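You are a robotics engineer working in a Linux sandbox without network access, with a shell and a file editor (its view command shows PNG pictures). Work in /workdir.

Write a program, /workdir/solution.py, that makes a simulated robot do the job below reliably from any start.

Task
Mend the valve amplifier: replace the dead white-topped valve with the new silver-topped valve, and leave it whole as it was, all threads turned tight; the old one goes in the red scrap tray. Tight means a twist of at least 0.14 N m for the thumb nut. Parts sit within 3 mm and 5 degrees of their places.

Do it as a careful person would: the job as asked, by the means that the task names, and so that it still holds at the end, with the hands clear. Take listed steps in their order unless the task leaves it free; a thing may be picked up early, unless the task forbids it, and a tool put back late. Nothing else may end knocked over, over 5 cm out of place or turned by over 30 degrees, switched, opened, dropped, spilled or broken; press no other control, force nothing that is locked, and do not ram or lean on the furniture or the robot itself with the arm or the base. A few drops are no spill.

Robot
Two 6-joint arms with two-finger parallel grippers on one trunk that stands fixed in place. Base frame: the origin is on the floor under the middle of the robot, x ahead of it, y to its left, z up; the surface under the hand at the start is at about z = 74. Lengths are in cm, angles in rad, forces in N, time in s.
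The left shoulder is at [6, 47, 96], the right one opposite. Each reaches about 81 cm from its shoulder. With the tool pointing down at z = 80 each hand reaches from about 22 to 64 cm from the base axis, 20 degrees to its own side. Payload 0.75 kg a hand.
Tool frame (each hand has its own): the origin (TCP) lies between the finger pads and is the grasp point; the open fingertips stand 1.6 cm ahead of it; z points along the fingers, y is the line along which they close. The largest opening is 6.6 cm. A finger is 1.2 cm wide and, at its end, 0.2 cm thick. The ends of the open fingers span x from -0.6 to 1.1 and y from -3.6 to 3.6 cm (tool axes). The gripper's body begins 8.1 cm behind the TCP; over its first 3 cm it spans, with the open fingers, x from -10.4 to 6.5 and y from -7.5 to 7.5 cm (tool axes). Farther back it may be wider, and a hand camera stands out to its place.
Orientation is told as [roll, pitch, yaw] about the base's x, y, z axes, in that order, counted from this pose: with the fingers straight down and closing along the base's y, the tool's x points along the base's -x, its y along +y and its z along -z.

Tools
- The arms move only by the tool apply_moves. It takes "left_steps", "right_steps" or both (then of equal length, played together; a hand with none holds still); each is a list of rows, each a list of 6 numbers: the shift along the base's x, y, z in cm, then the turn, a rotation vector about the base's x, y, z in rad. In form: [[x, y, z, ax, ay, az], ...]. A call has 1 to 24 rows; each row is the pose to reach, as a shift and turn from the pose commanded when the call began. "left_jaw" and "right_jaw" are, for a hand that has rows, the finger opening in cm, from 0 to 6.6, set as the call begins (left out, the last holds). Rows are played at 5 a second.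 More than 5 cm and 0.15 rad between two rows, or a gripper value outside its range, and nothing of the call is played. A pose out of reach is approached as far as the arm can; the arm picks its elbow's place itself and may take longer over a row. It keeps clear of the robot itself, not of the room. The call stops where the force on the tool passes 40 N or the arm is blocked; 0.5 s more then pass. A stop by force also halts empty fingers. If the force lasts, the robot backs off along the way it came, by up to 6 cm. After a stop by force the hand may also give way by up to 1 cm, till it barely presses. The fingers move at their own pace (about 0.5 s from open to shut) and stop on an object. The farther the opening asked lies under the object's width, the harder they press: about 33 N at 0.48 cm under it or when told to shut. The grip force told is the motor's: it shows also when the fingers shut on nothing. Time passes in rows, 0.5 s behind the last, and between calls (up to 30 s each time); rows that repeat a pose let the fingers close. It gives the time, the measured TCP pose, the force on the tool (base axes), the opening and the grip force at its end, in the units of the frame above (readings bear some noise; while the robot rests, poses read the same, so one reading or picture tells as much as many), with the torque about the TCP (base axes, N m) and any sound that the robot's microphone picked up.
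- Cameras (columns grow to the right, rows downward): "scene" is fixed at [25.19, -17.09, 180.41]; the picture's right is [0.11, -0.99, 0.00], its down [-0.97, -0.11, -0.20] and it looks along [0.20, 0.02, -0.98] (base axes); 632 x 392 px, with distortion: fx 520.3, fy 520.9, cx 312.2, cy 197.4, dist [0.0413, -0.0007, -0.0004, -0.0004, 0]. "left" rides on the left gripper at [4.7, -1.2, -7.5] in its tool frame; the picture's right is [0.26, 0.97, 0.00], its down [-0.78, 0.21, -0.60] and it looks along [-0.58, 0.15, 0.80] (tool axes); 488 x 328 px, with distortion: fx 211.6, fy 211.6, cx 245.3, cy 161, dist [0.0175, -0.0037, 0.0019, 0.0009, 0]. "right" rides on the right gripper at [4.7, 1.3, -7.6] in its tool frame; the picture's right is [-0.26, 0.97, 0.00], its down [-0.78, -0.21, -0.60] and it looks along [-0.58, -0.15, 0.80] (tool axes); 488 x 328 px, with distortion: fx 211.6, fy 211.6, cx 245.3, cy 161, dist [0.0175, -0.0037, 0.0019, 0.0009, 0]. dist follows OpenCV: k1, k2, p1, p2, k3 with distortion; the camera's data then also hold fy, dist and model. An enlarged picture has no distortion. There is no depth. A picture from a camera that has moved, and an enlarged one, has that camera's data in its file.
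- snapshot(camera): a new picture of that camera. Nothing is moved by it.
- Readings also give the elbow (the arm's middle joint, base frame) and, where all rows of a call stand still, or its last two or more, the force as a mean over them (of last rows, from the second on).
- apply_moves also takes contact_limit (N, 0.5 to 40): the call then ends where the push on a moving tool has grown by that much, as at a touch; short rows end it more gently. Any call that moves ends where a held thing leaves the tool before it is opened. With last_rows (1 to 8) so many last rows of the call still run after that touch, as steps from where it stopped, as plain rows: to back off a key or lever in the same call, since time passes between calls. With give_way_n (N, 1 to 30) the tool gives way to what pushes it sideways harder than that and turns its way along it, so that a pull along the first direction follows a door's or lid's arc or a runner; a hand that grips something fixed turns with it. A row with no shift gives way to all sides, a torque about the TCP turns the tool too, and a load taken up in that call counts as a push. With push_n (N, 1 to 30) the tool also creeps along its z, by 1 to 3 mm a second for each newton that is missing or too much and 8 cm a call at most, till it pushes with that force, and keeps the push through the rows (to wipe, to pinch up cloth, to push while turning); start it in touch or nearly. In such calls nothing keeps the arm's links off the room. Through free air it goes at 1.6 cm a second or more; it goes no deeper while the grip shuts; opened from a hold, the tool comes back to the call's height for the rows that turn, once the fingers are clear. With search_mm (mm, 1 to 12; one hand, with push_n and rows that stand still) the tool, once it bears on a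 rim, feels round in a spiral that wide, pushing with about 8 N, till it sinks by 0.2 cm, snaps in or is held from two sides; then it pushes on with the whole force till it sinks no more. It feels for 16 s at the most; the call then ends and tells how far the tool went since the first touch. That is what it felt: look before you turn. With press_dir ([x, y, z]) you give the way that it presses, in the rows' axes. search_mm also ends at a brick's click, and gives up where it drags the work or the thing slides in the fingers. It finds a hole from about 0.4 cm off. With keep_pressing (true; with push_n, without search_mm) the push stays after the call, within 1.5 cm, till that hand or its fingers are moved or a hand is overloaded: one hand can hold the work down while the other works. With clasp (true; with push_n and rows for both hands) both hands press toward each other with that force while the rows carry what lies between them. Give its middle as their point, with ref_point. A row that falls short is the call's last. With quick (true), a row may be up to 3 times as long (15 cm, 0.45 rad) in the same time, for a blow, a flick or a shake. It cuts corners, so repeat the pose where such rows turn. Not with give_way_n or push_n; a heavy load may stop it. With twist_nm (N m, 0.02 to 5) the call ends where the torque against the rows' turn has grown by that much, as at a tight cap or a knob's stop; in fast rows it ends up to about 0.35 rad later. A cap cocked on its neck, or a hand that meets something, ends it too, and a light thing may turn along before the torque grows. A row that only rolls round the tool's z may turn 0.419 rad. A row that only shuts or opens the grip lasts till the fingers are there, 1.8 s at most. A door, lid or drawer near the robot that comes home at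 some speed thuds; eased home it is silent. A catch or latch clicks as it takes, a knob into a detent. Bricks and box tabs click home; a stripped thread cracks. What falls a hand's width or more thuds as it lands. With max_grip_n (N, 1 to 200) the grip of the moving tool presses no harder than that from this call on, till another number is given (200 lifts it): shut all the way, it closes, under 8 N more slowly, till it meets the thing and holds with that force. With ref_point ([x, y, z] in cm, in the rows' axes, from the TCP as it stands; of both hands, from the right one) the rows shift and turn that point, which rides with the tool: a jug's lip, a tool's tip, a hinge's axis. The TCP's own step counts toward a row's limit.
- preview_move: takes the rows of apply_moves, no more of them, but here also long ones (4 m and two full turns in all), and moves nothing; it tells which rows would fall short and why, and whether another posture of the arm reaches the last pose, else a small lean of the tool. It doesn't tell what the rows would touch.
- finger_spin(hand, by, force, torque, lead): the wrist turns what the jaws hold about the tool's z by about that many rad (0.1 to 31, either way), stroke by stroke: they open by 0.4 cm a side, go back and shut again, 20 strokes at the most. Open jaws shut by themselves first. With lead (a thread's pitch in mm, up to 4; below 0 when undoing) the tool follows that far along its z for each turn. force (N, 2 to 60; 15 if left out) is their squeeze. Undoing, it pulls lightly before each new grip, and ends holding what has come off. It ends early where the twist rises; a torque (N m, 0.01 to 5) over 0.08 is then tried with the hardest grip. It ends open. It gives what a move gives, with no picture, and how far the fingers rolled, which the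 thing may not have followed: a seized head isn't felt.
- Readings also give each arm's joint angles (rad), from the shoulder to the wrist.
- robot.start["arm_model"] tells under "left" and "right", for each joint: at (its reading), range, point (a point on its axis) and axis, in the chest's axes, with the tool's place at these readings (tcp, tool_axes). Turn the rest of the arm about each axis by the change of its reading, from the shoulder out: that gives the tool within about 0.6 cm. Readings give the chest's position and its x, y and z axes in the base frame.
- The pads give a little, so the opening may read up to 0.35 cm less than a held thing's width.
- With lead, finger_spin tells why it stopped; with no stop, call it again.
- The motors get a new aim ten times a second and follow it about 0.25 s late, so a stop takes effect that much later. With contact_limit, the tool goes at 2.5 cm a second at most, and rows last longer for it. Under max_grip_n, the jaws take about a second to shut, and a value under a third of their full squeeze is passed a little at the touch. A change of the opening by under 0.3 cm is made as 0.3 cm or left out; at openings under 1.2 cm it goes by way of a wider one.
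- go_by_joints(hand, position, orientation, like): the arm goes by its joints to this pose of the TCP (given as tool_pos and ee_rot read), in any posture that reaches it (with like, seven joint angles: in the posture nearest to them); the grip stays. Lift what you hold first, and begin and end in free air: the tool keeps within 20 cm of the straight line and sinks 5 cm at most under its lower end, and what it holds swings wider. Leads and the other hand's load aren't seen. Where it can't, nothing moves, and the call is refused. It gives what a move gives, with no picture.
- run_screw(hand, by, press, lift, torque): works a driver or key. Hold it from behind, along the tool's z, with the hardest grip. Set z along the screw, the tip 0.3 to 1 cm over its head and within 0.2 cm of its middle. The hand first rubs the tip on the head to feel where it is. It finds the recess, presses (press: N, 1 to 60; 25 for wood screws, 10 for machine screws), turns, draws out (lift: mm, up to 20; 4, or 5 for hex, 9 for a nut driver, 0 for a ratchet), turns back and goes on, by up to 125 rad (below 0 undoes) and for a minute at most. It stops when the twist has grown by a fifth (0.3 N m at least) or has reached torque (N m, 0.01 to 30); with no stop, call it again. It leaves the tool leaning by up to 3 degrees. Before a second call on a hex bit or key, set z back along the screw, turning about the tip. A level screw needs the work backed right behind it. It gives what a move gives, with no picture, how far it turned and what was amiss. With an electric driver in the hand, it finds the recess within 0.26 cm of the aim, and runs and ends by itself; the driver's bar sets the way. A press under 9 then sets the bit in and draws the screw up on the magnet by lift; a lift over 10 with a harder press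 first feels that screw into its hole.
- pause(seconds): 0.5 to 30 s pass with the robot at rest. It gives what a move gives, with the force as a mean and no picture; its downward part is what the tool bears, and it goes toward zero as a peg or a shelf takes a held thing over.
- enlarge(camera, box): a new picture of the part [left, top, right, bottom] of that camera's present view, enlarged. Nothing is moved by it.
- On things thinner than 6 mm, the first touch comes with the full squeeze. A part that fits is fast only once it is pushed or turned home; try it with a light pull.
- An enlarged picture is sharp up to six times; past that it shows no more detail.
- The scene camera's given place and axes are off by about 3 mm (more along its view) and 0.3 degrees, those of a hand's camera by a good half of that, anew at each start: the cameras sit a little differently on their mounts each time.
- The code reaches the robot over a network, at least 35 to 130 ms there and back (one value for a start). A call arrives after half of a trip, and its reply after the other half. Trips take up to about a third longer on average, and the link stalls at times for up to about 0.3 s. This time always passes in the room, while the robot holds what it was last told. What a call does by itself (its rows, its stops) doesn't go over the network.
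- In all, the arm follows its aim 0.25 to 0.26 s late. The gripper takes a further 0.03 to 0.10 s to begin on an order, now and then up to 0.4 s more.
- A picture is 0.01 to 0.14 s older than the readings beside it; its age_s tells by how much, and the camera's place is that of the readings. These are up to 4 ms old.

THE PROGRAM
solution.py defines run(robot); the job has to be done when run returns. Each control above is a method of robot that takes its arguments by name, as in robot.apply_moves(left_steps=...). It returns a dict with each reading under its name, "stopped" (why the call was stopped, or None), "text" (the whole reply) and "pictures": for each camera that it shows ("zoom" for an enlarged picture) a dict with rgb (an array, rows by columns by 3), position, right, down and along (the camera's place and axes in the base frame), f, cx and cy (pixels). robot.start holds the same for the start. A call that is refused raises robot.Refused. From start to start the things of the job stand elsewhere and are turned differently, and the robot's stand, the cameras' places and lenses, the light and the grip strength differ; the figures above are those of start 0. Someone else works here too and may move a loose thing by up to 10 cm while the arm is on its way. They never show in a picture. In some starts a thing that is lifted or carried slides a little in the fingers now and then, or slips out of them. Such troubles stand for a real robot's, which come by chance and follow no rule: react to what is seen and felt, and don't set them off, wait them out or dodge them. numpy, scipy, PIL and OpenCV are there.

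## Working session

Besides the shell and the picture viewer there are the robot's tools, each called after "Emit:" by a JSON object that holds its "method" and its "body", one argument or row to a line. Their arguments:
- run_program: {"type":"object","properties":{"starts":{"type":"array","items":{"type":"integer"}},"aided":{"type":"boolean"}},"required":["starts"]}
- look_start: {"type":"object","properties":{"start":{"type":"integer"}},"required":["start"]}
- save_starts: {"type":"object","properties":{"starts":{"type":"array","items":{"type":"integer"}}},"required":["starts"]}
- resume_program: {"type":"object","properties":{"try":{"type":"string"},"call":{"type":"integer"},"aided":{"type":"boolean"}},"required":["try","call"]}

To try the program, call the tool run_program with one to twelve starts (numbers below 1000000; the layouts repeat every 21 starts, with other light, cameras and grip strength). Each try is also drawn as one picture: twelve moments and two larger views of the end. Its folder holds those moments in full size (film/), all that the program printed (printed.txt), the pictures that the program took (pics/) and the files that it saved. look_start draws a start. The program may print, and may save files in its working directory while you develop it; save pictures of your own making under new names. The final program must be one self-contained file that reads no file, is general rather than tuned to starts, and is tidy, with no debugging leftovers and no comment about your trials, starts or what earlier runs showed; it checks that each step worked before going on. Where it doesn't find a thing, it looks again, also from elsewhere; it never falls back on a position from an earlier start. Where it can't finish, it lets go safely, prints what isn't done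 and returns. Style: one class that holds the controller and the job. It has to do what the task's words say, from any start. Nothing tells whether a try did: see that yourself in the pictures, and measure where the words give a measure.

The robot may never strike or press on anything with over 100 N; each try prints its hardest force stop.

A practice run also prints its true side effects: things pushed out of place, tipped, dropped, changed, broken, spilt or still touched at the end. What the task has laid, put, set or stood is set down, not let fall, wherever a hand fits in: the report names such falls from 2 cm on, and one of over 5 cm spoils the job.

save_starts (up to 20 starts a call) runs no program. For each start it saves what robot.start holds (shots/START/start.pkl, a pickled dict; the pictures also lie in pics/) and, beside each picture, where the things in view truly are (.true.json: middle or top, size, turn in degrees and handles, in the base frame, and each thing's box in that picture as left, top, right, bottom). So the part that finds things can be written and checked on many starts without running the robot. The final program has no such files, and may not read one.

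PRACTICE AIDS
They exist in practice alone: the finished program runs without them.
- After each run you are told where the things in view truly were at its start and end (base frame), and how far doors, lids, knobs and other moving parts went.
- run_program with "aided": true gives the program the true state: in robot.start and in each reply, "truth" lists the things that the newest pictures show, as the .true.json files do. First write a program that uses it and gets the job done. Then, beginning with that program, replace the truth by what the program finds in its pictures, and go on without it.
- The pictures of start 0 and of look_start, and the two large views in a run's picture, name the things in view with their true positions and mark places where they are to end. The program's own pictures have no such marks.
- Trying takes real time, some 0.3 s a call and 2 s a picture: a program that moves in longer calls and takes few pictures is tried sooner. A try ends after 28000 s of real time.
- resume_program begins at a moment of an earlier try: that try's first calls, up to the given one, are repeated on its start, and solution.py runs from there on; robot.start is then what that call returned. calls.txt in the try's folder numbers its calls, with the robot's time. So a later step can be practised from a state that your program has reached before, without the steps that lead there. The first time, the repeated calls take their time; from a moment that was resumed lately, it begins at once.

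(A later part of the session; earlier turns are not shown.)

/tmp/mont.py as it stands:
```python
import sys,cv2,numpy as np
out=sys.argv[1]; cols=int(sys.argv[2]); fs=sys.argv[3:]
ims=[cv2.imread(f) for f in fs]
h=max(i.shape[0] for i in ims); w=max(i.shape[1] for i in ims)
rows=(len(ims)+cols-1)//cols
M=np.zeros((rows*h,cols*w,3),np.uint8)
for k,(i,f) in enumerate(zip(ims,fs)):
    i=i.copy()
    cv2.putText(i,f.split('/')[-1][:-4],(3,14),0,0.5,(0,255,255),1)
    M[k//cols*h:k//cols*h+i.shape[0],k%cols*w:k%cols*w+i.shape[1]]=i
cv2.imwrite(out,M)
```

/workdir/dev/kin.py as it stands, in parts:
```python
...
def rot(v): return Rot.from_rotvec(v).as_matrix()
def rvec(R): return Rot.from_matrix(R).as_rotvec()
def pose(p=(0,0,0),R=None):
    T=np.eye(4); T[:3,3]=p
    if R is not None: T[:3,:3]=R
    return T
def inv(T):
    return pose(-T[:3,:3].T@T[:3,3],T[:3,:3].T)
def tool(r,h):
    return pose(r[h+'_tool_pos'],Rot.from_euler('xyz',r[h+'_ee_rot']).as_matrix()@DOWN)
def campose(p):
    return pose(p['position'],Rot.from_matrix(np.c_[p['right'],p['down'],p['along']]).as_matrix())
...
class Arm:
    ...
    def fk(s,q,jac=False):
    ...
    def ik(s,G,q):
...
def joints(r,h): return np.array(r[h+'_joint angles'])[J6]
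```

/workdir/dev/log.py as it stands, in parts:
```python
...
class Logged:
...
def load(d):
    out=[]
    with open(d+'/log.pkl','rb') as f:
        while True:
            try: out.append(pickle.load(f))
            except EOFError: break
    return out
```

Emit:
{"method": "run_program", "body": {
  "starts": [0],
  "aided": true
}}

```text
start 0: the program ran to its end; ended at 94 s after 78 calls; force stops 0; side effects: amp nut1 is still touched; picture: runs/006_start0/film.png
truly, at the start (base frame, cm): valve cage middle [45.7, -15.0, 82.6], turned -90.0 degrees; silver-topped valve middle [45.7, -12.6, 81.1], turned -90.0 degrees; silver-topped valve middle [46.0, -29.9, 75.5], turned 88.0 degrees; thumb nut middle [45.7, -7.2, 88.2], turned -90.0 degrees; thumb nut middle [45.7, -22.8, 88.2], turned -90.0 degrees; dead white-topped valve middle [45.7, -17.4, 81.1], turned -90.0 degrees; amp scrap top [46.0, 8.2, 74.4], turned -90.0 degrees; red scrap tray middle [46.0, 8.2, 75.4], turned -90.0 degrees; amplifier chassis middle [47.9, -15.0, 81.3], turned -90.0 degrees
truly, at the end (base frame, cm): valve cage middle [45.7, -15.0, 82.6], turned -90.0 degrees; silver-topped valve middle [46.0, -29.9, 75.5], turned 88.0 degrees; thumb nut middle [45.7, -7.2, 88.2], turned -90.0 degrees; thumb nut middle [45.7, -22.8, 88.2], turned -90.0 degrees; dead white-topped valve middle [45.7, -17.4, 81.1], turned -90.0 degrees; amp scrap top [46.0, 8.2, 74.4], turned -90.0 degrees; amplifier chassis middle [47.9, -15.0, 81.3], turned -90.0 degrees; amplifier leaflet middle [77.7, -27.2, 87.3], turned -90.0 degrees; red scrap tray middle [46.0, 8.2, 75.4], turned -90.0 degrees
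time: 1.3
left_tool_pos: [28.36, 5.41, 109.05]
left_ee_rot: [0.014, 0.009, -0.004]
left_contact_force: [-3.7, 7.1, -5.1]
left_torque: [-0.27, -0.05, -0.01]
left_grip_width: 6.6
left_gripper_force: 0.1
left_joint angles: [1.077, 0.471, 0.0, 0.794, 0.002, 1.892, 1.073]
left_elbow: [15.02, 30.3, 120.01]
right_tool_pos: [45.29, -22.99, 99.3]
right_ee_rot: [-0.014, 0.021, -0.002]
right_contact_force: [-9.2, -5.6, -2.0]
right_torque: [-0.14, 0.28, 0.0]
right_grip_width: 6.6
right_gripper_force: 0.0
right_joint angles: [0.55, 0.379, 0.0, 1.271, -0.002, 1.517, 0.55]
right_elbow: [20.21, -38.29, 121.71]
chest position: [-0.01, 0.02, 96.02]
chest axes: [[1.0, 0.0, 0.0], [0.0, 1.0, 0.0], [0.0, 0.0, 1.0]]
```

```bash
cd /workdir; python3 /tmp/mont.py /tmp/a.png 3 $(ls runs/006_start0/pics/*zoom.png | awk 'NR%2==1'); cat > /tmp/an.py <<'E'
import sys; sys.path.insert(0,'/workdir/dev')
from kin import *; from log import *
np.set_printoptions(precision=3,suppress=True,linewidth=200)
L=load('runs/006_start0'); h='right'
arm=Arm(L[0][3],h)
print(arm.pt,arm.ax)
for i,(n,name,k,r) in enumerate(L):
    if name=='note':
        r=L[i-1][3]; q=joints(r,h); qc=arm.ik(k['cmd'],q); T,J=arm.fk(q,True)
        tau=J.T@np.r_[np.array(r[h+'_contact_force'])/100,r[h+'_torque']]
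        Tr=tool(r,h)
        print(n,L[i-1][1][:5],(qc-q)*1000,tau,(Tr[:3,3]-T[:3,3]),r['stopped'] or '')
E
python3 /tmp/an.py
```

```text
[[  5.971 -46.982  91.22 ]
 [  5.971 -46.982  96.02 ]
 [  9.982 -43.824 126.18 ]
 [ 25.387 -31.73  130.23 ]
 [ 33.09  -25.673 132.26 ]
 [ 32.96  -25.773 121.79 ]] [[ 0.     0.     1.   ]
 [-0.618  0.786  0.   ]
 [-0.618  0.786  0.   ]
 [ 0.77   0.605  0.203]
 [-0.618  0.786  0.   ]
 [-0.012 -0.009 -1.   ]]
1 go_by [ -3.008  -2.732 -17.987   2.403  -4.042  -4.301] [ 0.01   0.875  3.307  0.034  2.452 -0.001] [ 0.036 -0.024 -0.041] 
2 pause [ -1.008  -5.732 -11.987   2.403  -2.042  -4.301] [-0.273  0.314  1.936 -0.119  1.508 -0.   ] [-0.019  0.059 -0.028] 
3 apply [ 4.992 -4.732 -5.987  1.403  1.958  1.699] [ 0.015 -1.197 -1.023 -0.08  -0.157 -0.017] [0.014 0.002 0.002] 
4 apply [ 1.992 -4.732  0.013  7.403  2.958  0.699] [-0.185 -0.913 -0.817 -0.193 -0.352 -0.048] [-0.027  0.021 -0.025] 
5 apply [ 4.992 -3.732  0.013  1.403  5.958  1.699] [-0.102 -1.462 -1.011 -0.061 -0.236 -0.003] [-0.032  0.008 -0.056] 
6 apply [ 5.992 -6.732  1.013  0.403  2.958  2.699] [-0.244 -0.943 -0.438 -0.135 -0.056  0.006] [-0.001  0.054  0.045] 
7 apply [ 4.992 -8.732  5.013  0.403 -2.042  3.699] [-0.174 -1.3   -0.541 -0.169  0.06  -0.03 ] [ 0.04   0.012 -0.007] 
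8 apply [ -1.008 -14.732  -0.987   0.403  -8.042  -2.301] [-0.025 -0.205  0.747 -0.088  0.737 -0.003] [ 0.026  0.043 -0.014] 
9 apply [ -4.008 -20.732  -6.986  -0.597 -12.042  -5.301] [0.033 1.061 1.789 0.073 1.099 0.062] [ 0.024  0.029 -0.028] 
10 apply [ -5.008 -26.733 -12.985   0.403  -0.043  -6.301] [-0.062  0.836 -1.105  0.075 -1.145  0.006] [ 0.013 -0.013 -0.015] 
11 apply [ -4.008 -32.733 -11.984  -0.597  -6.044  -7.301] [-0.035  2.157  1.384  0.087  0.009  0.013] [ 0.049 -0.014  0.008] 
12 apply [ -1.008 -31.733 -11.984  -4.597  -5.044  -4.301] [ 0.312  1.831  0.095  0.225 -0.717  0.038] [0.024 0.003 0.002] 
13 apply [ -4.008 -34.734 -12.983  -2.597 -10.045  -6.301] [ 0.218  2.235  1.084  0.239 -0.091  0.044] [ 0.01  -0.008 -0.001] 
14 apply [ -3.008 -29.733 -16.984  -6.597  -3.044  -5.301] [ 0.063  2.009  1.057  0.116 -0.018  0.018] [ 0.017 -0.086 -0.064] 
15 apply [ -3.008 -34.734 -10.983  -1.597  -6.045  -6.301] [ 0.239  1.741 -0.23   0.208 -0.917 -0.014] [ 0.035 -0.02   0.019] 
16 apply [ -4.008 -31.734 -14.983   0.403  -5.045  -9.301] [ 0.461  1.999  1.077  0.291 -0.073  0.018] [ 0.037 -0.005  0.001] 
17 apply [ -5.008 -35.734 -10.983   0.403  -8.045  -9.301] [ 0.125  2.658  1.212  0.174 -0.377  0.023] [ 0.041 -0.02  -0.014] 
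18 apply [  0.992 -26.733  -4.985   4.403   1.957  -2.301] [ 0.101  0.326 -2.321 -0.087 -2.129  0.007] [ 0.003 -0.028 -0.008] 
19 apply [  4.992 -20.732  -1.986  -0.597   5.957   0.699] [-0.246 -1.249 -3.127 -0.239 -2.071 -0.03 ] [-0.011 -0.018  0.001] 
20 apply [  3.992 -12.732  -6.987  -1.597   4.958  -0.301] [ 0.205 -0.967 -2.485 -0.007 -1.551 -0.012] [ 0.045 -0.031 -0.021] 
21 apply [-0.008 -6.732 -2.987  4.403  3.958 -3.301] [ 0.105 -1.281 -1.07   0.072 -0.401  0.003] [ 0.05   0.029 -0.019] 
22 apply [ 1.992 -5.732 -1.987  3.403 -2.042 -0.301] [-0.188 -1.045  0.265 -0.139  0.601  0.011] [ 0.02  -0.    -0.025] 
23 pause [ 0.992 -9.732 -8.987  0.403 -0.042 -0.301] [-0.041 -0.285 -0.286 -0.034 -0.034  0.   ] [ 0.012 -0.019  0.039] 
24 apply [ 0.992 -9.732 -8.987  0.403 -0.042 -0.301] [-0.232 -0.172  0.162 -0.163  0.289  0.021] [ 0.012 -0.019  0.029] 
25 apply [ 0.992 -9.732 -8.987  0.403 -0.042 -0.301] [-0.107 -0.442 -0.358 -0.034 -0.019  0.05 ] [ 0.012 -0.019  0.019] 
26 apply [ 0.992 -4.111 -1.172  0.407 -4.479 -0.357] [-0.008 -2.101 -1.898 -0.044 -0.246 -0.03 ] [ 0.024  0.028 -0.015] 
29 apply [  0.992 -23.733 -18.985   0.403   6.956  -0.301] [ 0.012  1.91   1.655 -0.064  0.153 -0.028] [ 0.002 -0.024 -0.035] 
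30 apply [  2.025 -28.443   2.264  -1.545  -3.611   2.69 ] [ 0.01  -0.159 -3.421  0.013 -2.234 -0.01 ] [ 0.033 -0.003 -0.029] 
31 apply [ 2.025 -0.612 -4.751 -1.535 -3.427  0.626] [-0.041 -1.744 -1.63  -0.03  -0.098  0.021] [ 0.032  0.031 -0.008] 
34 apply [  2.025 -25.443 -23.735  -1.545  10.388   0.69 ] [ 0.461  2.163  1.065  0.152 -0.54  -0.039] [ 0.027 -0.02  -0.014] 
35 apply [  0.88   -2.601 -22.645  -1.44    8.374   3.563] [-0.28   1.096  3.818 -0.074  2.245  0.019] [ 0.003 -0.052  0.001] 
36 apply [ 0.88  -1.419 -3.97  -1.436 -0.483  1.525] [ 0.192 -1.892 -1.551  0.149 -0.057 -0.   ] [ 0.016 -0.049 -0.048] 
39 apply [  0.88  -11.601 -22.644  -1.44    8.374   1.563] [-0.043  1.508  2.713  0.029  1.148  0.039] [ 0.044 -0.021  0.016] 
40 apply [  2.103   0.168 -29.621  -2.398   8.553   0.946] [-0.635  1.745  4.058 -0.183  3.467 -0.031] [ 0.051 -0.007  0.034] 
41 apply [  2.103 -17.695   1.602  -2.41   -5.806   0.849] [-0.201 -1.644 -2.795 -0.019 -1.786 -0.031] [ 0.044 -0.008 -0.01 ] 
44 apply [  2.103  -3.83  -18.624  -2.398   5.555   0.946] [-0.354  2.186  4.486 -0.051  3.672 -0.011] [ 0.038 -0.029  0.035] 
45 apply [  4.875 -22.578   2.583 -11.34   -9.11    5.902] [ 0.474 -0.128 -3.346 -0.369 -1.831  0.034] [ 0.02   0.031 -0.02 ] 
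46 apply [-2.061 -0.656  1.321 -6.804 -6.003  3.7  ] [-0.043 -1.327 -1.58  -0.264 -0.166  0.02 ] [-0.008 -0.052 -0.061] 
49 apply [  0.875 -22.578 -16.417  -0.34    4.89   -3.098] [-0.331  2.246  2.119  0.247  0.121 -0.011] [-0.017  0.    -0.036] 
50 apply [ -1.599  -1.67  -16.809 -12.569   3.425   1.221] [-1.427  0.477  2.553  0.59   1.223  0.049] [0.012 0.054 0.004] 
51 apply [-2.496 -1.043  1.87  -9.017 -3.428 10.343] [ 0.584 -1.447 -1.477 -0.361  0.107  0.033] [0.02  0.035 0.021] 
54 apply [  0.401 -23.67  -19.808   1.431   9.424  -3.779] [ 0.075  2.423  1.792  0.603 -0.362 -0.042] [ 0.042 -0.046 -0.017] 
55 apply [ -1.913   2.148 -19.654   7.455   7.34   -5.434] [ 0.046  0.782  3.061 -0.129  1.385 -0.048] [ 0.035 -0.014 -0.08 ] 
56 apply [-1.924  2.203 -0.325  3.449 -9.051 -6.635] [-0.084 -1.407 -1.65  -0.098 -0.372 -0.07 ] [-0.017 -0.026 -0.015] 
59 apply [  0.087 -17.852 -17.653  -1.545   2.34   -0.434] [-0.058  1.759  1.594 -0.027  0.004  0.01 ] [-0.011 -0.002  0.009] 
60 apply [ -1.774  -1.864 -16.42   -3.649  -1.719  -0.949] [-0.072  0.813  3.211  0.063  1.711  0.026] [ 0.027 -0.05  -0.042] 
61 apply [-1.774  0.643 -3.875 -2.74  -4.772 -0.697] [-0.079 -1.573 -1.192  0.05   0.034  0.01 ] [ 0.06   0.002 -0.006] 
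64 apply [ -1.774 -23.864 -20.419  -2.649   6.28   -0.949] [ 0.254  1.713  0.892  0.176 -0.437  0.008] [ 0.065 -0.027 -0.061] 
65 apply [ -2.398   0.986 -24.453   1.277   8.313 -10.658] [0.337 1.535 3.904 0.078 2.158 0.   ] [ 0.026 -0.034 -0.024] 
66 apply [-2.398 -1.776 -1.658  1.273 -1.721 -9.613] [ 0.255 -1.531 -1.574  0.047 -0.285  0.02 ] [ 0.025 -0.027  0.01 ] 
69 apply [-2.398 -1.776 -3.658  1.273 -0.721 -9.613] [ 0.223 -1.294 -1.323  0.106 -0.19   0.03 ] [ 0.027 -0.046 -0.04 ] 
70 apply [ 21.504  -7.789   0.    137.611  48.495 590.29 ] [ 0.069  0.062  1.091 -0.031  1.462  0.021] [ 0.04  -0.047  0.026] 
71 apply [  21.599  258.539 -591.912  203.608  331.138  680.772] [-0.657 -1.458 -3.971 -0.005 -3.728 -0.013] [ 0.028 -0.022 -0.039] 
74 apply [  21.605  252.232 -589.147  202.016  327.093  678.222] [-0.347  1.598 -0.051 -0.1   -1.053 -0.019] [ 0.027 -0.043 -0.024] 
75 apply [  24.992   65.268 -216.987  122.403  184.958  501.699] [ 0.3   -0.274 -3.439  0.013 -2.319  0.012] [ 0.006 -0.02   0.011] 
76 apply [  24.992   64.659 -182.366  133.415  177.947  473.603] [ 0.277 -2.395 -2.072  0.027 -0.27   0.015] [-0.028  0.017 -0.029] 
```

View /tmp/a.png

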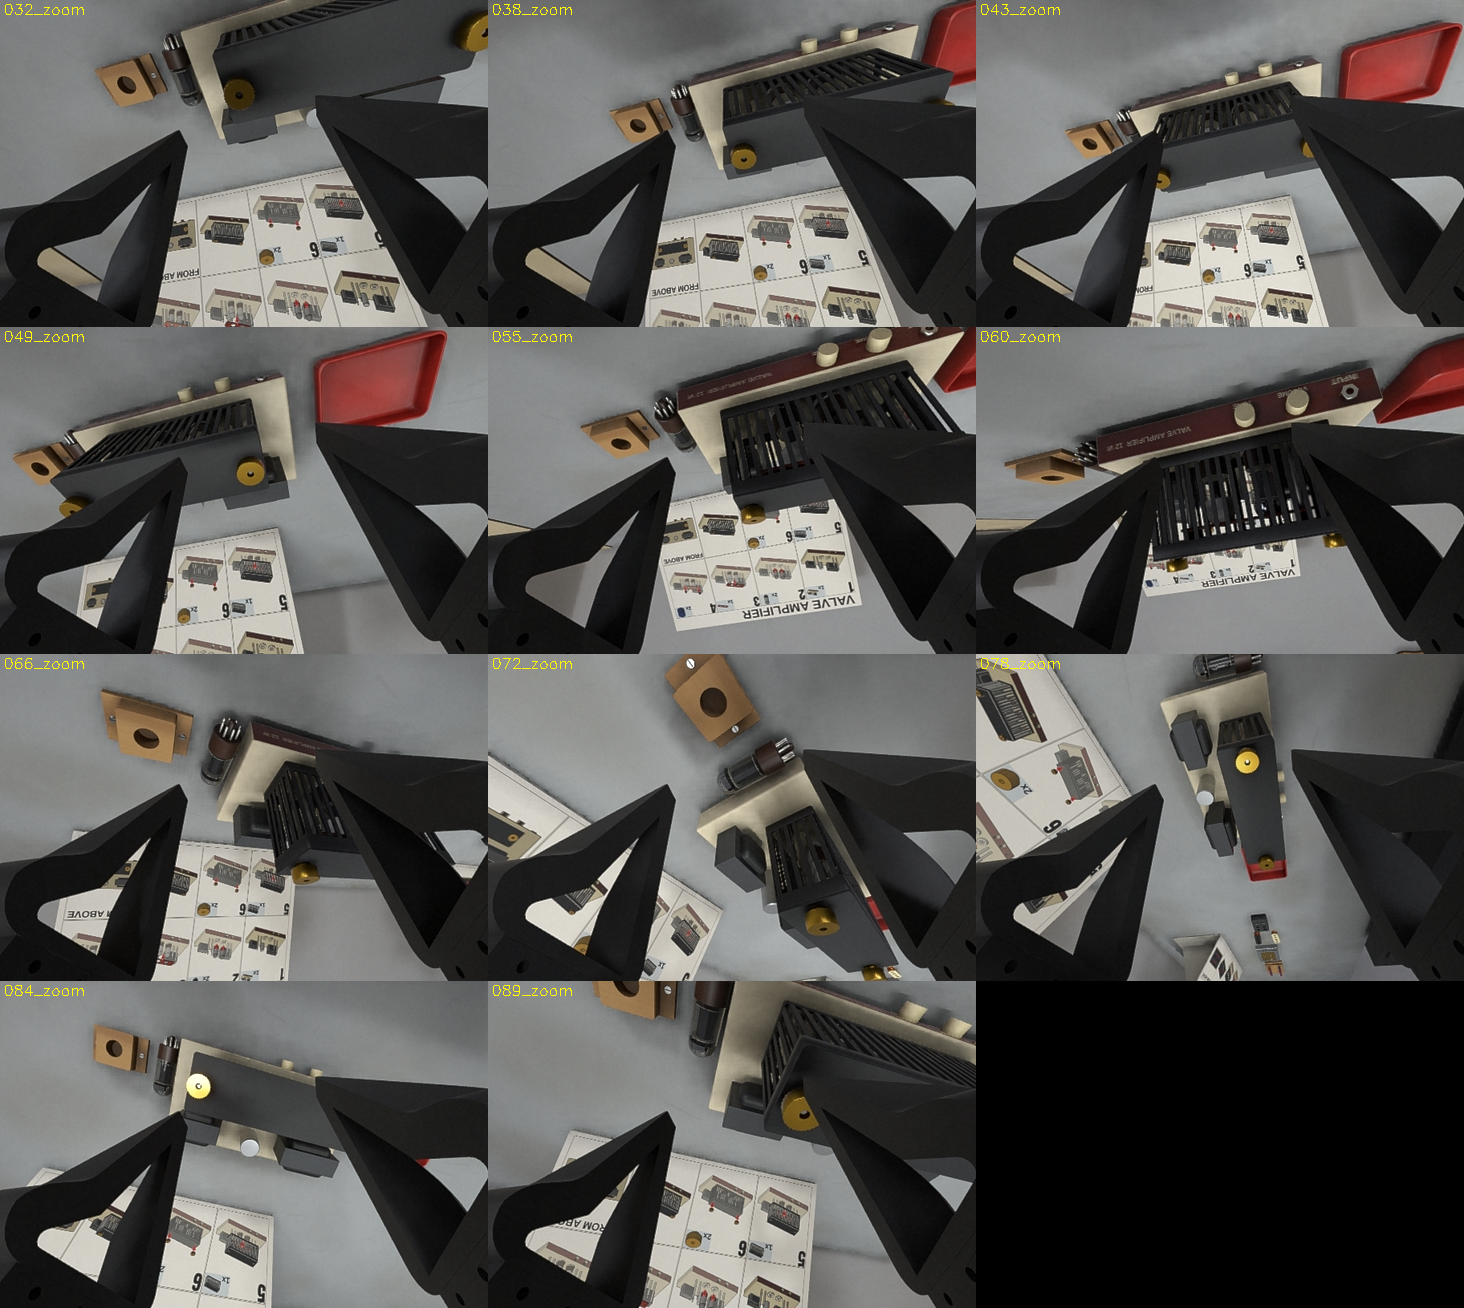

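```bash
cd /workdir; cat > solution.py <<'E'
import sys; sys.path.insert(0,'/workdir/dev')
from kin import *; from log import *
import time
def run(robot):
    t0=time.time()
    robot=Logged(robot)
    y0=[t for t in robot.start['truth'] if t['name']=='valve cage'][0]['centre'][1]
    robot.go_by_joints(hand='right',position=[25,-45,105],orientation=[0,0,0])
    robot.go_by_joints(hand='left',position=[25,45,105],orientation=[0,0,0])
    p=robot.start['pictures']['scene']; C=inv(campose(p))
    def zoom(P,r):
        c=C[:3,:3]@np.array(P)+C[:3,3]; u=c[:2]/c[2]*p['f']+[p['cx'],p['cy']]; w=r/c[2]*p['f']
        robot.enlarge(camera='scene',box=[max(0,int(u[0]-w*1.6)),max(0,int(u[1]-w)),min(632,int(u[0]+w*1.6)),min(392,int(u[1]+w))])
    zoom([47,y0,80],13); zoom([47,y0-7,80],8); zoom([47,y0+7,80],8); zoom([46,y0-22,76],6); zoom([46,y0+23,76],8)
    for j in (6.6,4.5,3,1.5,0):
        robot.apply_moves(right_steps=[[0]*6]*4,right_jaw=j,left_steps=[[0]*6]*4,left_jaw=j)
        if j in (6.6,3,0): robot.enlarge(camera='right',box=[0,0,488,328]); robot.enlarge(camera='right',box=[122,40,366,204])
    print(time.time()-t0)
E
```

```text
(no output)
```

Emit:
{"method": "run_program", "body": {
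  "starts": [8,14,15,6],
  "aided": true
}}

```text
start 8: the program ran to its end; ended at 12 s after 18 calls; force stops 0; side effects: none; picture: runs/007_start8/film.png
truly, at the start (base frame, cm): valve cage middle [45.7, -10.0, 82.6], turned -90.0 degrees; silver-topped valve middle [45.7, -7.6, 81.1], turned -90.0 degrees; silver-topped valve middle [57.9, -35.2, 75.5], turned 28.0 degrees; thumb nut middle [45.7, -2.2, 88.2], turned -90.0 degrees; thumb nut middle [45.7, -17.8, 88.2], turned -90.0 degrees; dead white-topped valve middle [45.7, -12.4, 81.1], turned -90.0 degrees; amp scrap top [46.0, 13.2, 74.4], turned -90.0 degrees; red scrap tray middle [46.0, 13.2, 75.4], turned -90.0 degrees; amplifier chassis middle [48.0, -10.0, 81.3], turned -90.0 degrees
truly, at the end (base frame, cm): valve cage middle [45.7, -10.0, 82.6], turned -90.0 degrees; silver-topped valve middle [45.7, -7.6, 81.1], turned -90.0 degrees; silver-topped valve middle [57.9, -35.2, 75.5], turned 28.0 degrees; thumb nut middle [45.7, -2.2, 88.2], turned -90.0 degrees; thumb nut middle [45.7, -17.8, 88.2], turned -90.0 degrees; dead white-topped valve middle [45.7, -12.4, 81.1], turned -90.0 degrees; amp scrap top [46.0, 13.2, 74.4], turned -90.0 degrees; pickup cover middle [51.5, 46.5, 74.9], turned -90.0 degrees; cream coil middle [47.5, 59.0, 74.6], turned -86.0 degrees; black coil middle [54.0, 59.0, 74.6], turned -93.0 degrees
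9.194375276565552

start 14: the program ran to its end; ended at 12 s after 18 calls; force stops 0; side effects: none; picture: runs/007_start14/film.png
truly, at the start (base frame, cm): valve cage middle [45.7, -5.0, 82.6], turned -90.0 degrees; silver-topped valve middle [45.7, -2.6, 81.1], turned -90.0 degrees; silver-topped valve middle [57.2, -26.0, 75.5], turned -81.0 degrees; thumb nut middle [45.7, 2.8, 88.2], turned -90.0 degrees; thumb nut middle [45.7, -12.8, 88.2], turned -90.0 degrees; dead white-topped valve middle [45.7, -7.4, 81.1], turned -90.0 degrees; amp scrap top [46.0, 18.2, 74.4], turned -90.0 degrees; red scrap tray middle [46.0, 18.2, 75.4], turned -90.0 degrees; amplifier chassis middle [48.0, -5.0, 81.3], turned -90.0 degrees
truly, at the end (base frame, cm): valve cage middle [45.7, -5.0, 82.6], turned -90.0 degrees; silver-topped valve middle [45.7, -2.6, 81.1], turned -90.0 degrees; silver-topped valve middle [57.2, -26.0, 75.5], turned -81.0 degrees; thumb nut middle [45.7, 2.8, 88.2], turned -90.0 degrees; thumb nut middle [45.7, -12.8, 88.2], turned -90.0 degrees; dead white-topped valve middle [45.7, -7.4, 81.1], turned -90.0 degrees; amp scrap top [46.0, 18.2, 74.4], turned -90.0 degrees; pickup cover middle [51.5, 51.5, 74.9], turned -90.0 degrees; cream coil middle [47.5, 64.0, 74.6], turned -86.0 degrees
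8.997319221496582

start 15: the program ran to its end; ended at 13 s after 18 calls; force stops 0; side effects: none; picture: runs/007_start15/film.png
truly, at the start (base frame, cm): valve cage middle [50.7, -15.0, 82.6], turned -90.0 degrees; silver-topped valve middle [50.7, -12.6, 81.1], turned -90.0 degrees; silver-topped valve middle [56.6, -41.4, 75.5], turned -109.0 degrees; thumb nut middle [50.7, -7.2, 88.2], turned -90.0 degrees; thumb nut middle [50.7, -22.8, 88.2], turned -90.0 degrees; dead white-topped valve middle [50.7, -17.4, 81.1], turned -90.0 degrees; amp scrap top [51.0, 8.2, 74.4], turned -90.0 degrees; amplifier chassis middle [53.0, -15.0, 81.3], turned -90.0 degrees; red scrap tray middle [51.0, 8.2, 75.4], turned -90.0 degrees
truly, at the end (base frame, cm): valve cage middle [50.7, -15.0, 82.6], turned -90.0 degrees; silver-topped valve middle [50.7, -12.6, 81.1], turned -90.0 degrees; silver-topped valve middle [56.6, -41.4, 75.5], turned -109.0 degrees; thumb nut middle [50.7, -7.2, 88.2], turned -90.0 degrees; thumb nut middle [50.7, -22.8, 88.2], turned -90.0 degrees; dead white-topped valve middle [50.7, -17.4, 81.1], turned -90.0 degrees; amp scrap top [51.0, 8.2, 74.4], turned -90.0 degrees; pickup cover middle [56.5, 41.5, 74.9], turned -90.0 degrees
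9.074716329574585

start 6: the program ran to its end; ended at 12 s after 18 calls; force stops 0; side effects: none; picture: runs/007_start6/film.png
truly, at the start (base frame, cm): valve cage middle [45.7, -5.0, 82.6], turned -90.0 degrees; silver-topped valve middle [61.4, -30.6, 75.5], turned 145.0 degrees; thumb nut middle [45.7, 2.8, 88.2], turned -90.0 degrees; thumb nut middle [45.7, -12.8, 88.2], turned -90.0 degrees; dead white-topped valve middle [45.7, -7.4, 81.1], turned -90.0 degrees; amp scrap top [46.0, 18.2, 74.4], turned -90.0 degrees; red scrap tray middle [46.0, 18.2, 75.4], turned -90.0 degrees; amplifier chassis middle [48.0, -5.0, 81.3], turned -90.0 degrees
truly, at the end (base frame, cm): valve cage middle [45.7, -5.0, 82.6], turned -90.0 degrees; silver-topped valve middle [61.4, -30.6, 75.5], turned 145.0 degrees; thumb nut middle [45.7, 2.8, 88.2], turned -90.0 degrees; thumb nut middle [45.7, -12.8, 88.2], turned -90.0 degrees; amp scrap top [46.0, 18.2, 74.4], turned -90.0 degrees; pickup cover middle [51.5, 51.5, 74.9], turned -90.0 degrees; cream coil middle [47.5, 64.0, 74.6], turned -86.0 degrees
8.960831642150879
```

```bash
cd /workdir; ls runs; ls runs/007*/pics/*.png
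```

```text
002_start1
003_start8
004_start10
005_start10
006_start0
007_start14
007_start15
007_start6
007_start8
runs/007_start14/pics/000_left.png
runs/007_start14/pics/000_right.png
runs/007_start14/pics/000_scene.png
runs/007_start14/pics/003_zoom.png
runs/007_start14/pics/004_zoom.png
runs/007_start14/pics/005_zoom.png
runs/007_start14/pics/006_zoom.png
runs/007_start14/pics/007_zoom.png
runs/007_start14/pics/010_zoom.png
runs/007_start14/pics/011_zoom.png
runs/007_start14/pics/014_zoom.png
runs/007_start14/pics/015_zoom.png
runs/007_start14/pics/019_zoom.png
runs/007_start14/pics/020_zoom.png
runs/007_start15/pics/000_left.png
runs/007_start15/pics/000_right.png
runs/007_start15/pics/000_scene.png
runs/007_start15/pics/003_zoom.png
runs/007_start15/pics/004_zoom.png
runs/007_start15/pics/005_zoom.png
runs/007_start15/pics/006_zoom.png
runs/007_start15/pics/007_zoom.png
runs/007_start15/pics/010_zoom.png
runs/007_start15/pics/011_zoom.png
runs/007_start15/pics/014_zoom.png
runs/007_start15/pics/015_zoom.png
runs/007_start15/pics/019_zoom.png
runs/007_start15/pics/020_zoom.png
runs/007_start6/pics/000_left.png
runs/007_start6/pics/000_right.png
runs/007_start6/pics/000_scene.png
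runs/007_start6/pics/003_zoom.png
runs/007_start6/pics/004_zoom.png
runs/007_start6/pics/005_zoom.png
runs/007_start6/pics/006_zoom.png
runs/007_start6/pics/007_zoom.png
runs/007_start6/pics/010_zoom.png
runs/007_start6/pics/011_zoom.png
runs/007_start6/pics/014_zoom.png
runs/007_start6/pics/015_zoom.png
runs/007_start6/pics/019_zoom.png
runs/007_start6/pics/020_zoom.png
runs/007_start8/pics/000_left.png
runs/007_start8/pics/000_right.png
runs/007_start8/pics/000_scene.png
runs/007_start8/pics/003_zoom.png
runs/007_start8/pics/004_zoom.png
runs/007_start8/pics/005_zoom.png
runs/007_start8/pics/006_zoom.png
runs/007_start8/pics/007_zoom.png
runs/007_start8/pics/010_zoom.png
runs/007_start8/pics/011_zoom.png
runs/007_start8/pics/014_zoom.png
runs/007_start8/pics/015_zoom.png
runs/007_start8/pics/019_zoom.png
runs/007_start8/pics/020_zoom.png
```

```bash
cd /workdir; python3 /tmp/mont.py /tmp/a.png 2 runs/007_start6/pics/00[3467]*.png runs/007_start14/pics/00[4]*.png runs/007_start15/pics/00[5]*.png;  python3 /tmp/mont.py /tmp/b.png 2 runs/007_start6/pics/0[12]*zoom.png
```

```text
(no output)
```

View /tmp/a.png

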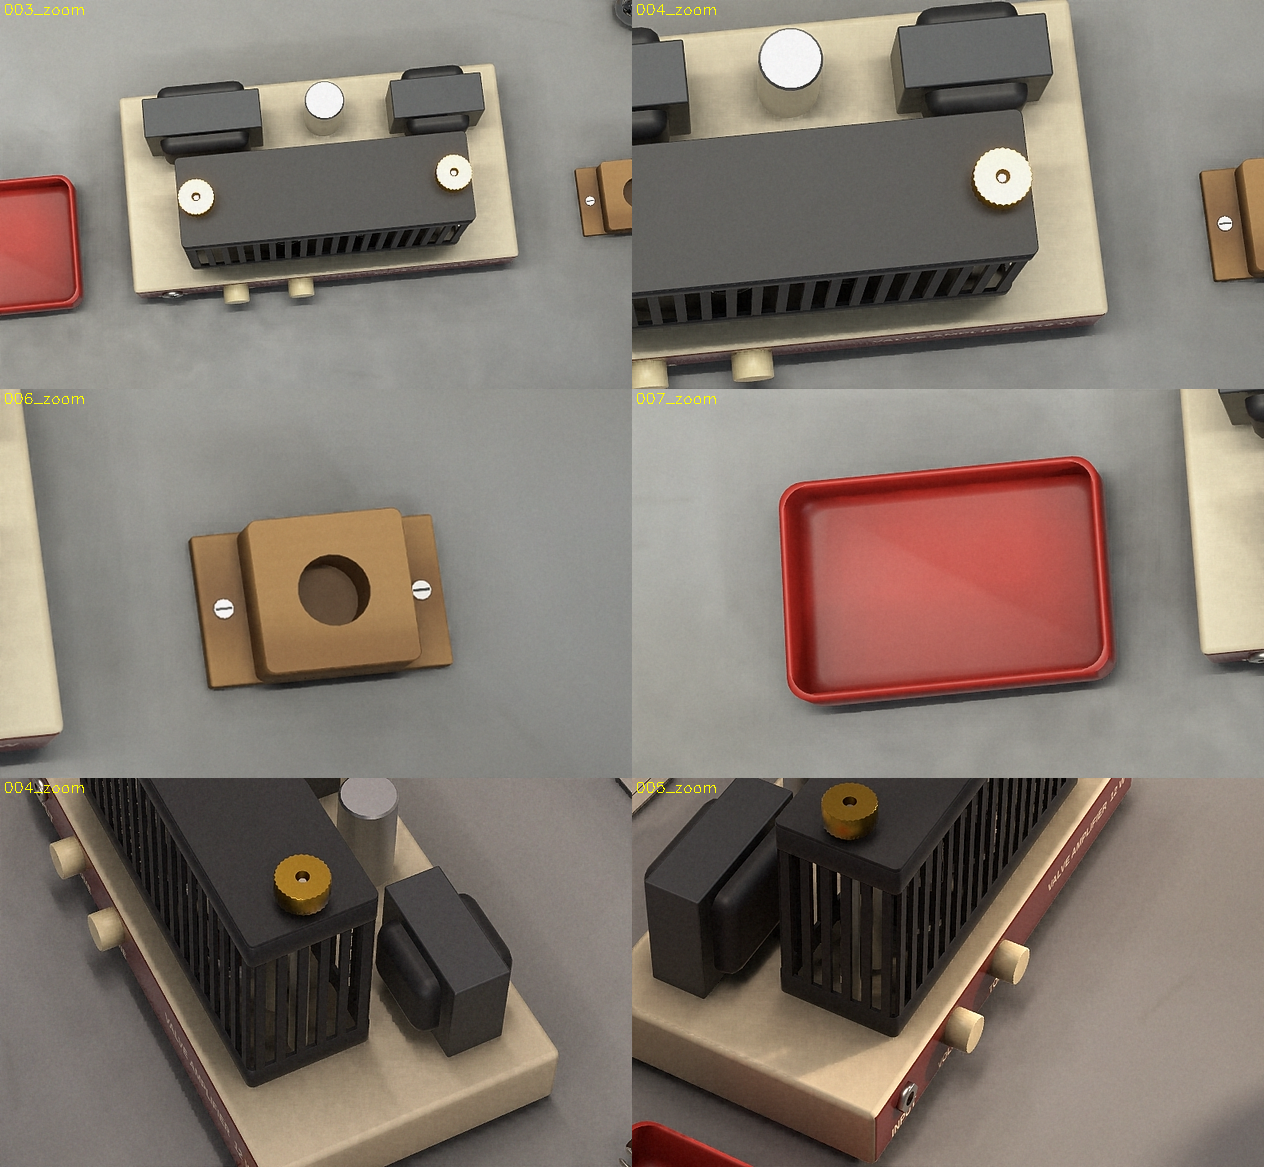

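View /tmp/b.png

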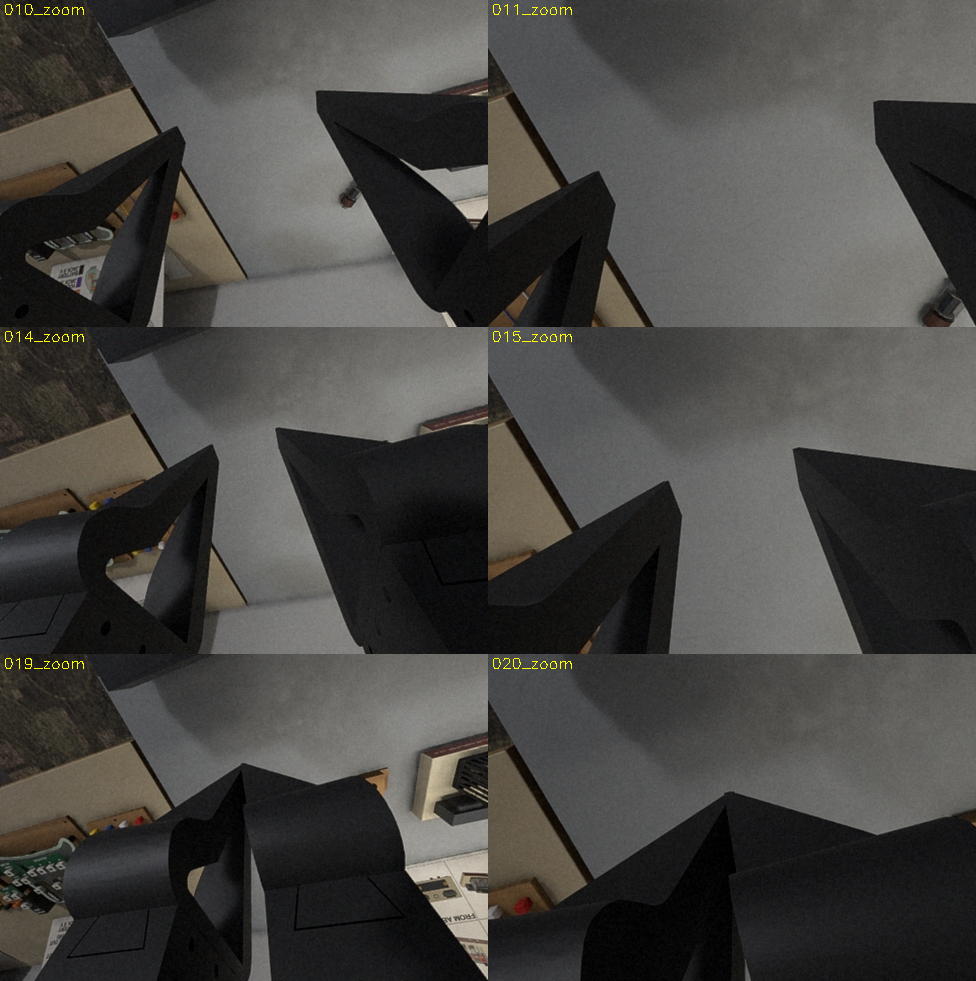

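```bash
cd /workdir; cat > dev/vis.py <<'E'
import numpy as np, cv2, json
from types import SimpleNamespace as NS
from scipy.spatial import ConvexHull
from kin import *
EX,EY,EZ=np.eye(3)
def unit(v): return v/np.maximum(np.linalg.norm(v,axis=-1,keepdims=True),1e-9)
def moved(T,P): return np.asarray(P,float)@T[:3,:3].T+T[:3,3]
COUNTS=None
def count(n):
    n=max(2,int(round(n)))
    if COUNTS is None: return n
    COUNTS[0]+=1
    if COUNTS[0]>=len(COUNTS): COUNTS.append(n)
    return COUNTS[COUNTS[0]]
def piece(P,t,n1,n2,r,crease,solid=None):
    P=np.atleast_2d(P); E=np.zeros((len(P),15))
    E[:,:3],E[:,3:6],E[:,6:9],E[:,9:12],E[:,12],E[:,13],E[:,14]=P,t,n1,n2,r,crease,-1
    return E
def line(a,b,n1,n2,r=0,crease=True,step=0.25):
    a,b=np.array(a,float),np.array(b,float); n=count(np.linalg.norm(b-a)/step)
    return piece(a+(b-a)*((np.arange(n)+.5)/n)[:,None],unit(b-a),n1,n2,r,crease)
def ring(c,radius,face=EZ,r=0,crease=True,n=40,flat=False,span=(0,2*np.pi)):
    a=span[0]+(np.arange(n)+.5)*(span[1]-span[0])/n
    u,v=(EX,EY) if abs(face[2])>.5 else (EY,EZ) if abs(face[0])>.5 else (EZ,EX)
    out=np.outer(np.cos(a),u)+np.outer(np.sin(a),v)
    return piece(np.array(c)+out*(radius-r)-face*r,np.cross(face,out),face,face if flat else out,r,crease)
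def hull(points): return np.unique(ConvexHull(points).equations.round(6),axis=0)
def marks(*edges): return [(np.vstack(edges),None)]
def box(lo,hi,r=0,corner=None,crease=False,top=True,bottom=False,upright=True,step=0.25):
    lo,hi=np.array(lo,float),np.array(hi,float); corner=r if corner is None else corner
    E=[np.zeros((0,15))]
    for z,up,use in ((hi[2]-r,EZ,top),(lo[2]+r,-EZ,bottom)):
        if not use: continue
        m=corner+.05
        E+=[line([x,lo[1]+m,z],[x,hi[1]-m,z],up,n,r,crease,step) for x,n in((lo[0]+r,-EX),(hi[0]-r,EX))]
        E+=[line([lo[0]+m,y,z],[hi[0]-m,y,z],up,n,r,crease,step) for y,n in((lo[1]+r,-EY),(hi[1]-r,EY))]
    if upright:
        for x,nx in((lo[0]+corner,-EX),(hi[0]-corner,EX)):
            for y,ny in((lo[1]+corner,-EY),(hi[1]-corner,EY)):
                E.append(line([x,y,lo[2]+r+.1],[x,y,hi[2]-r-.1],nx,ny,corner,crease and corner<.1,step))
    return [(np.vstack(E),np.c_[np.vstack([np.eye(3),-np.eye(3)]),np.r_[-hi,lo]])]
def rod(c,radius,length,axis=EZ,r=0,crease=True,top=True,bottom=False,sides=True,n=40,step=0.25):
    c=np.array(c,float); E=[np.zeros((0,15))]
    if top: E.append(ring(c+axis*length,radius,axis,r,crease,n))
    if bottom: E.append(ring(c,radius,-axis,r,False,n))
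    if sides: E+=[line(c+axis*(r+.05),c+axis*(length-r-.05),0*EZ,0*EZ,s*radius,False,step) for s in(1,-1)]
    out=ring(0*EZ,1,axis,n=12)[:,9:12]; N=np.vstack([out,axis,-axis])
    return [(np.vstack(E),np.c_[N,-N@c-np.r_[np.full(12,radius),length,0]])]
def shape(*parts):
    edges,solids=[],[]
    for E,S in sum(parts,[]):
        E=E.copy()
        if S is not None: E[:,14]=len(solids); solids.append(S)
        edges.append(E)
    return NS(edges=np.vstack(edges),planes=np.vstack(solids) if solids else np.zeros((0,4)),first=np.cumsum([0]+[len(s) for s in solids[:-1]]),parts=sum(parts,[]))
def placed(parts,T):
    out=[]
    for E,S in parts:
        E=E.copy(); E[:,:3]=moved(T,E[:,:3])
        for k in(3,6,9): E[:,k:k+3]=E[:,k:k+3]@T[:3,:3].T
        out.append((E,None if S is None else S@inv(T)))
    return out
def hidden(sh,X,eye,grow,own=None):
    if not len(sh.planes): return np.zeros(len(X),bool)
    a=X@sh.planes[:,:3].T+sh.planes[:,3]-grow; b=(eye-X)@sh.planes[:,:3].T
    s=-a/np.where(np.abs(b)<1e-9,1e-9,b)
    lo=np.maximum.reduceat(np.where(b<=-1e-9,s,0),sh.first,axis=1); hi=np.minimum.reduceat(np.where(b>-1e-9,s,1),sh.first,axis=1)
    hit=np.maximum(lo,0)<np.minimum(hi,1)
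    if own is not None: hit&=own[:,None]!=np.arange(hit.shape[1])
    return hit.any(1)
def contour(sh,eye):
    E=sh.edges; P,t,n1,n2,r=E[:,:3],E[:,3:6],E[:,6:9],E[:,9:12],E[:,12]
    v=unit(P-eye); s1,s2=(n1*v).sum(1),(n2*v).sum(1)
    side=np.abs(n1).sum(1)==0
    n=unit(np.cross(t,v)); mid=unit(n1+n2)
    n*=np.where(side|((n*mid).sum(1)>0),1,-1)[:,None]
    rim=side|(s1*s2<0)
    fold=(s1<-.08)&(s2<-.08)&(E[:,13]>0)
    dist=np.linalg.norm(np.cross(P-eye,t),axis=1); k=np.clip(r/dist,-.9,.9)[:,None]
    n=n*np.sqrt(1-k*k)-k*unit(v-t*(v*t).sum(1,keepdims=True))
    return P+r[:,None]*np.where(rim[:,None],n,mid),(rim|fold)&(np.abs((v*t).sum(1))<.97)
def project(view,C):
    z=np.maximum(C[...,2:],.5)
    return C[...,:2]/z*view.f+view.c
def outline(sh,T,view,blockers=(),margin=3):
    M=inv(view.T)@T; eye=inv(M)[:3,3]
    X,ok=contour(sh,eye); C=moved(M,X); uv=project(view,C)
    h,w=view.img.shape[:2]
    ok&=(C[:,2]>1)&(uv[:,0]>margin)&(uv[:,0]<w-1-margin)&(uv[:,1]>margin)&(uv[:,1]<h-1-margin)
    i=np.flatnonzero(ok)
    i=i[~hidden(sh,X[i],eye,-.03,sh.edges[i,14])]
    for b,B in blockers:
        K=inv(B)@T; i=i[~hidden(b,moved(K,X[i]),moved(K,eye),.02)]
    if getattr(view,'mask',None) is not None: i=i[view.mask[uv[i,1].astype(int),uv[i,0].astype(int)]==0]
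    d=unit(project(view,C[i]+.01*sh.edges[i,3:6]@M[:3,:3].T)-uv[i])
    return NS(i=i,X=X[i],uv=uv[i],n=np.c_[-d[:,1],d[:,0]])
def make_view(p):
    rgb=p['rgb']
    if 'dist' in p:
        K=np.array([[p['f'],0,p['cx']],[0,p.get('fy',p['f']),p['cy']],[0,0,1]]); N=K.copy(); N[1,1]=p['f']
        rgb=cv2.undistort(rgb,K,np.array(p['dist'],float),None,N)
    return NS(rgb=rgb,img=cv2.GaussianBlur(rgb.astype(np.float32),(0,0),.7),f=p['f'],c=np.array([p['cx'],p['cy']])+PIX,T=campose(p),mask=None)
PIX=0.0
def load_view(f):
    p=json.load(open(f[:-4]+'.json')); p['rgb']=cv2.imread(f)[:,:,::-1].copy(); return make_view(p)
def steps(view,o,reach,keep=3):
    s=np.arange(-reach-2,reach+3,dtype=np.float32); along=np.array([-2,0,2.],np.float32)
    t=np.c_[-o.n[:,1],o.n[:,0]]
    xy=(o.uv[:,None,None]+s[None,None,:,None]*o.n[:,None,None]+along[None,:,None,None]*t[:,None,None]).astype(np.float32)
    prof=cv2.remap(view.img,xy.reshape(len(o.uv),-1,2),None,cv2.INTER_LINEAR,borderMode=cv2.BORDER_REPLICATE).reshape(len(o.uv),3,-1,3).mean(1)
    g=np.linalg.norm(prof[:,2:]-prof[:,:-2],axis=2)
    a,b,c=g[:,:-2],g[:,1:-1],g[:,2:]
    level=np.linalg.norm(prof[:,2:-2],axis=2)
    power=np.where((b>=a)&(b>c),b/(10+.06*level),0)
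    at=s[2:-2]+np.clip(.5*(a-c)/np.minimum(a-2*b+c,-1e-6),-.5,.5)
    k=np.argsort(-power,axis=1)[:,:keep]
    power=np.take_along_axis(power,k,1)
    return np.take_along_axis(at,k,1),np.where(power>.35,power**2/(1+power**2),0)
def jacobian(view,T,o,about):
    M=inv(view.T)@T; C=moved(M,o.X)
    g=np.c_[o.n,-(o.n*C[:,:2]).sum(1)/C[:,2]]*(view.f/C[:,2:])@M[:3,:3]
    return np.c_[g,np.cross(o.X-about,g)]
def nudged(T,d,about): 
    R=rot(d[3:]); return T@pose(about+d[:3]-R@about,R)
def fit(sh,T0,views,sig,reach=(12,6,3),blockers=(),about=np.zeros(3),start=None):
    T=(T0 if start is None else start).copy(); W=np.diag(1/np.array(sig,float)**2); about=np.array(about,float)
    for R in reach:
        obs=[]
        for v in views:
            o=outline(sh,T,v,blockers)
            if len(o.i): obs.append((jacobian(v,T,o,about),*steps(v,o,R),o))
        if not obs: return NS(T=T,score=0,n=0,cov=np.linalg.inv(W),rms=9,obs=[])
        J,at,pw=(np.vstack([x[k] for x in obs]) for k in range(3))
        D=inv(T0)@T; off=np.r_[moved(D,about)-about,rvec(D[:3,:3])]
        d=np.zeros(6)
        for s in np.geomspace(R*.6,max(.6,R*.15),8):
            res=at-(J@d)[:,None]; like=pw*np.exp(-.5*(res/s)**2)
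            w=like/(like.sum(1,keepdims=True)+.08)
            ws=w.sum(1)/(4*max(s,1)**2); H=J.T@(J*ws[:,None])+W
            d=np.linalg.solve(H,J.T@((w*at).sum(1)/(4*max(s,1)**2))-W@off)
        T=nudged(T,d,about)
    res=at-(J@d)[:,None]; like=pw*np.exp(-.5*(res/1.2)**2)
    best=np.take_along_axis(res,like.argmax(1)[:,None],1)[:,0]; good=like.max(1)>.1
    return NS(T=T,score=like.max(1).mean(),n=len(J),cov=np.linalg.inv(H),rms=np.sqrt(np.mean(best[good]**2)) if good.any() else 9,obs=obs)
def draw(view,items,blockers=(),scale=1,dots=True):
    im=cv2.resize(view.rgb[:,:,::-1],None,fx=scale,fy=scale,interpolation=cv2.INTER_CUBIC)
    im=(255*(im/255.)**.75).astype(np.uint8)
    for k,(sh,T) in enumerate(items):
        o=outline(sh,T,view,blockers)
        for u in o.uv:
            x,y=np.round((u+.5)*scale-.5).astype(int); im[y:y+(1 if scale<1.5 else 2),x:x+2]=[(0,255,0),(255,0,255),(255,255,0),(0,128,255)][k%4]
    return im
def sheet(ims,cols,out):
    h=max(i.shape[0] for i in ims); w=max(i.shape[1] for i in ims)
    M=np.zeros(((len(ims)+cols-1)//cols*h,cols*w,3),np.uint8)
    for k,i in enumerate(ims): M[k//cols*h:k//cols*h+i.shape[0],k%cols*w:k%cols*w+i.shape[1]]=i
    cv2.imwrite(out,M)
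def ray(view,uv): return unit(np.r_[(np.array(uv,float)-view.c)/view.f,1]@view.T[:3,:3].T)
def on_plane(view,uv,z):
    d=ray(view,uv); return view.T[:3,3]+d*(z-view.T[2,3])/d[2]
E
cat > /tmp/a.py <<'E'
import sys; sys.path.insert(0,'/workdir/dev')
from vis import *
np.set_printoptions(precision=2,suppress=True,linewidth=200)
v=load_view('runs/007_start6/pics/003_zoom.png')
o=(on_plane(v,(196,196),88.9)+on_plane(v,(454,172),88.9))/2-[0,0,14.9]; print(o)
for nm,uv,z in [('deck',(120,99),77.6),('deck',(495,64),77.6),('deck',(518,257),77.6),('deck',(134,293),77.6),('trL',(143,99),83),('trL',(259,88),83),('trL',(261,126),83),('trR',(391,81),82),('trR',(483,72),82),('trR',(485,110),82),('cap',(324,99),83),('knob',(237,305),76),('knob',(302,297),76)]:
    print(nm,on_plane(v,uv,z)-o)
v=load_view('runs/007_start6/pics/006_zoom.png')
for uv,z in [((190,148),74.4),((431,126),74.4),((453,275),74.4),((208,298),74.4),((334,201),76),((298,203),76),((370,198),76),((237,133),76),((402,118),76),((422,270),76),((258,286),76)]: print(on_plane(v,uv,z)-o)
E
python3 /tmp/a.py
```

```text
[45.97 -5.18 74.  ]
deck [ 9.53 12.96  3.6 ]
deck [  9.54 -13.11   3.6 ]
deck [ -4.03 -13.     3.6 ]
deck [-3.99 13.03  3.6 ]
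trL [ 7.92 10.98  9.  ]
trL [7.94 3.38 9.  ]
trL [5.39 3.49 9.  ]
trR [ 7.85 -5.35  8.  ]
trR [  7.88 -11.48   8.  ]
trR [  5.29 -11.3    8.  ]
cap [ 6.79 -0.77  9.  ]
knob [-5.27  6.24  2.  ]
knob [-5.15  1.76  2.  ]
[  2.24 -18.34   0.4 ]
[  2.21 -25.99   0.4 ]
[ -2.57 -25.98   0.4 ]
[ -2.56 -18.26   0.4 ]
[ -0.15 -22.19   2.  ]
[ -0.11 -21.08   2.  ]
[ -0.17 -23.31   2.  ]
[  2.26 -19.5    2.  ]
[  2.24 -24.66   2.  ]
[ -2.56 -24.58   2.  ]
[ -2.57 -19.49   2.  ]
```

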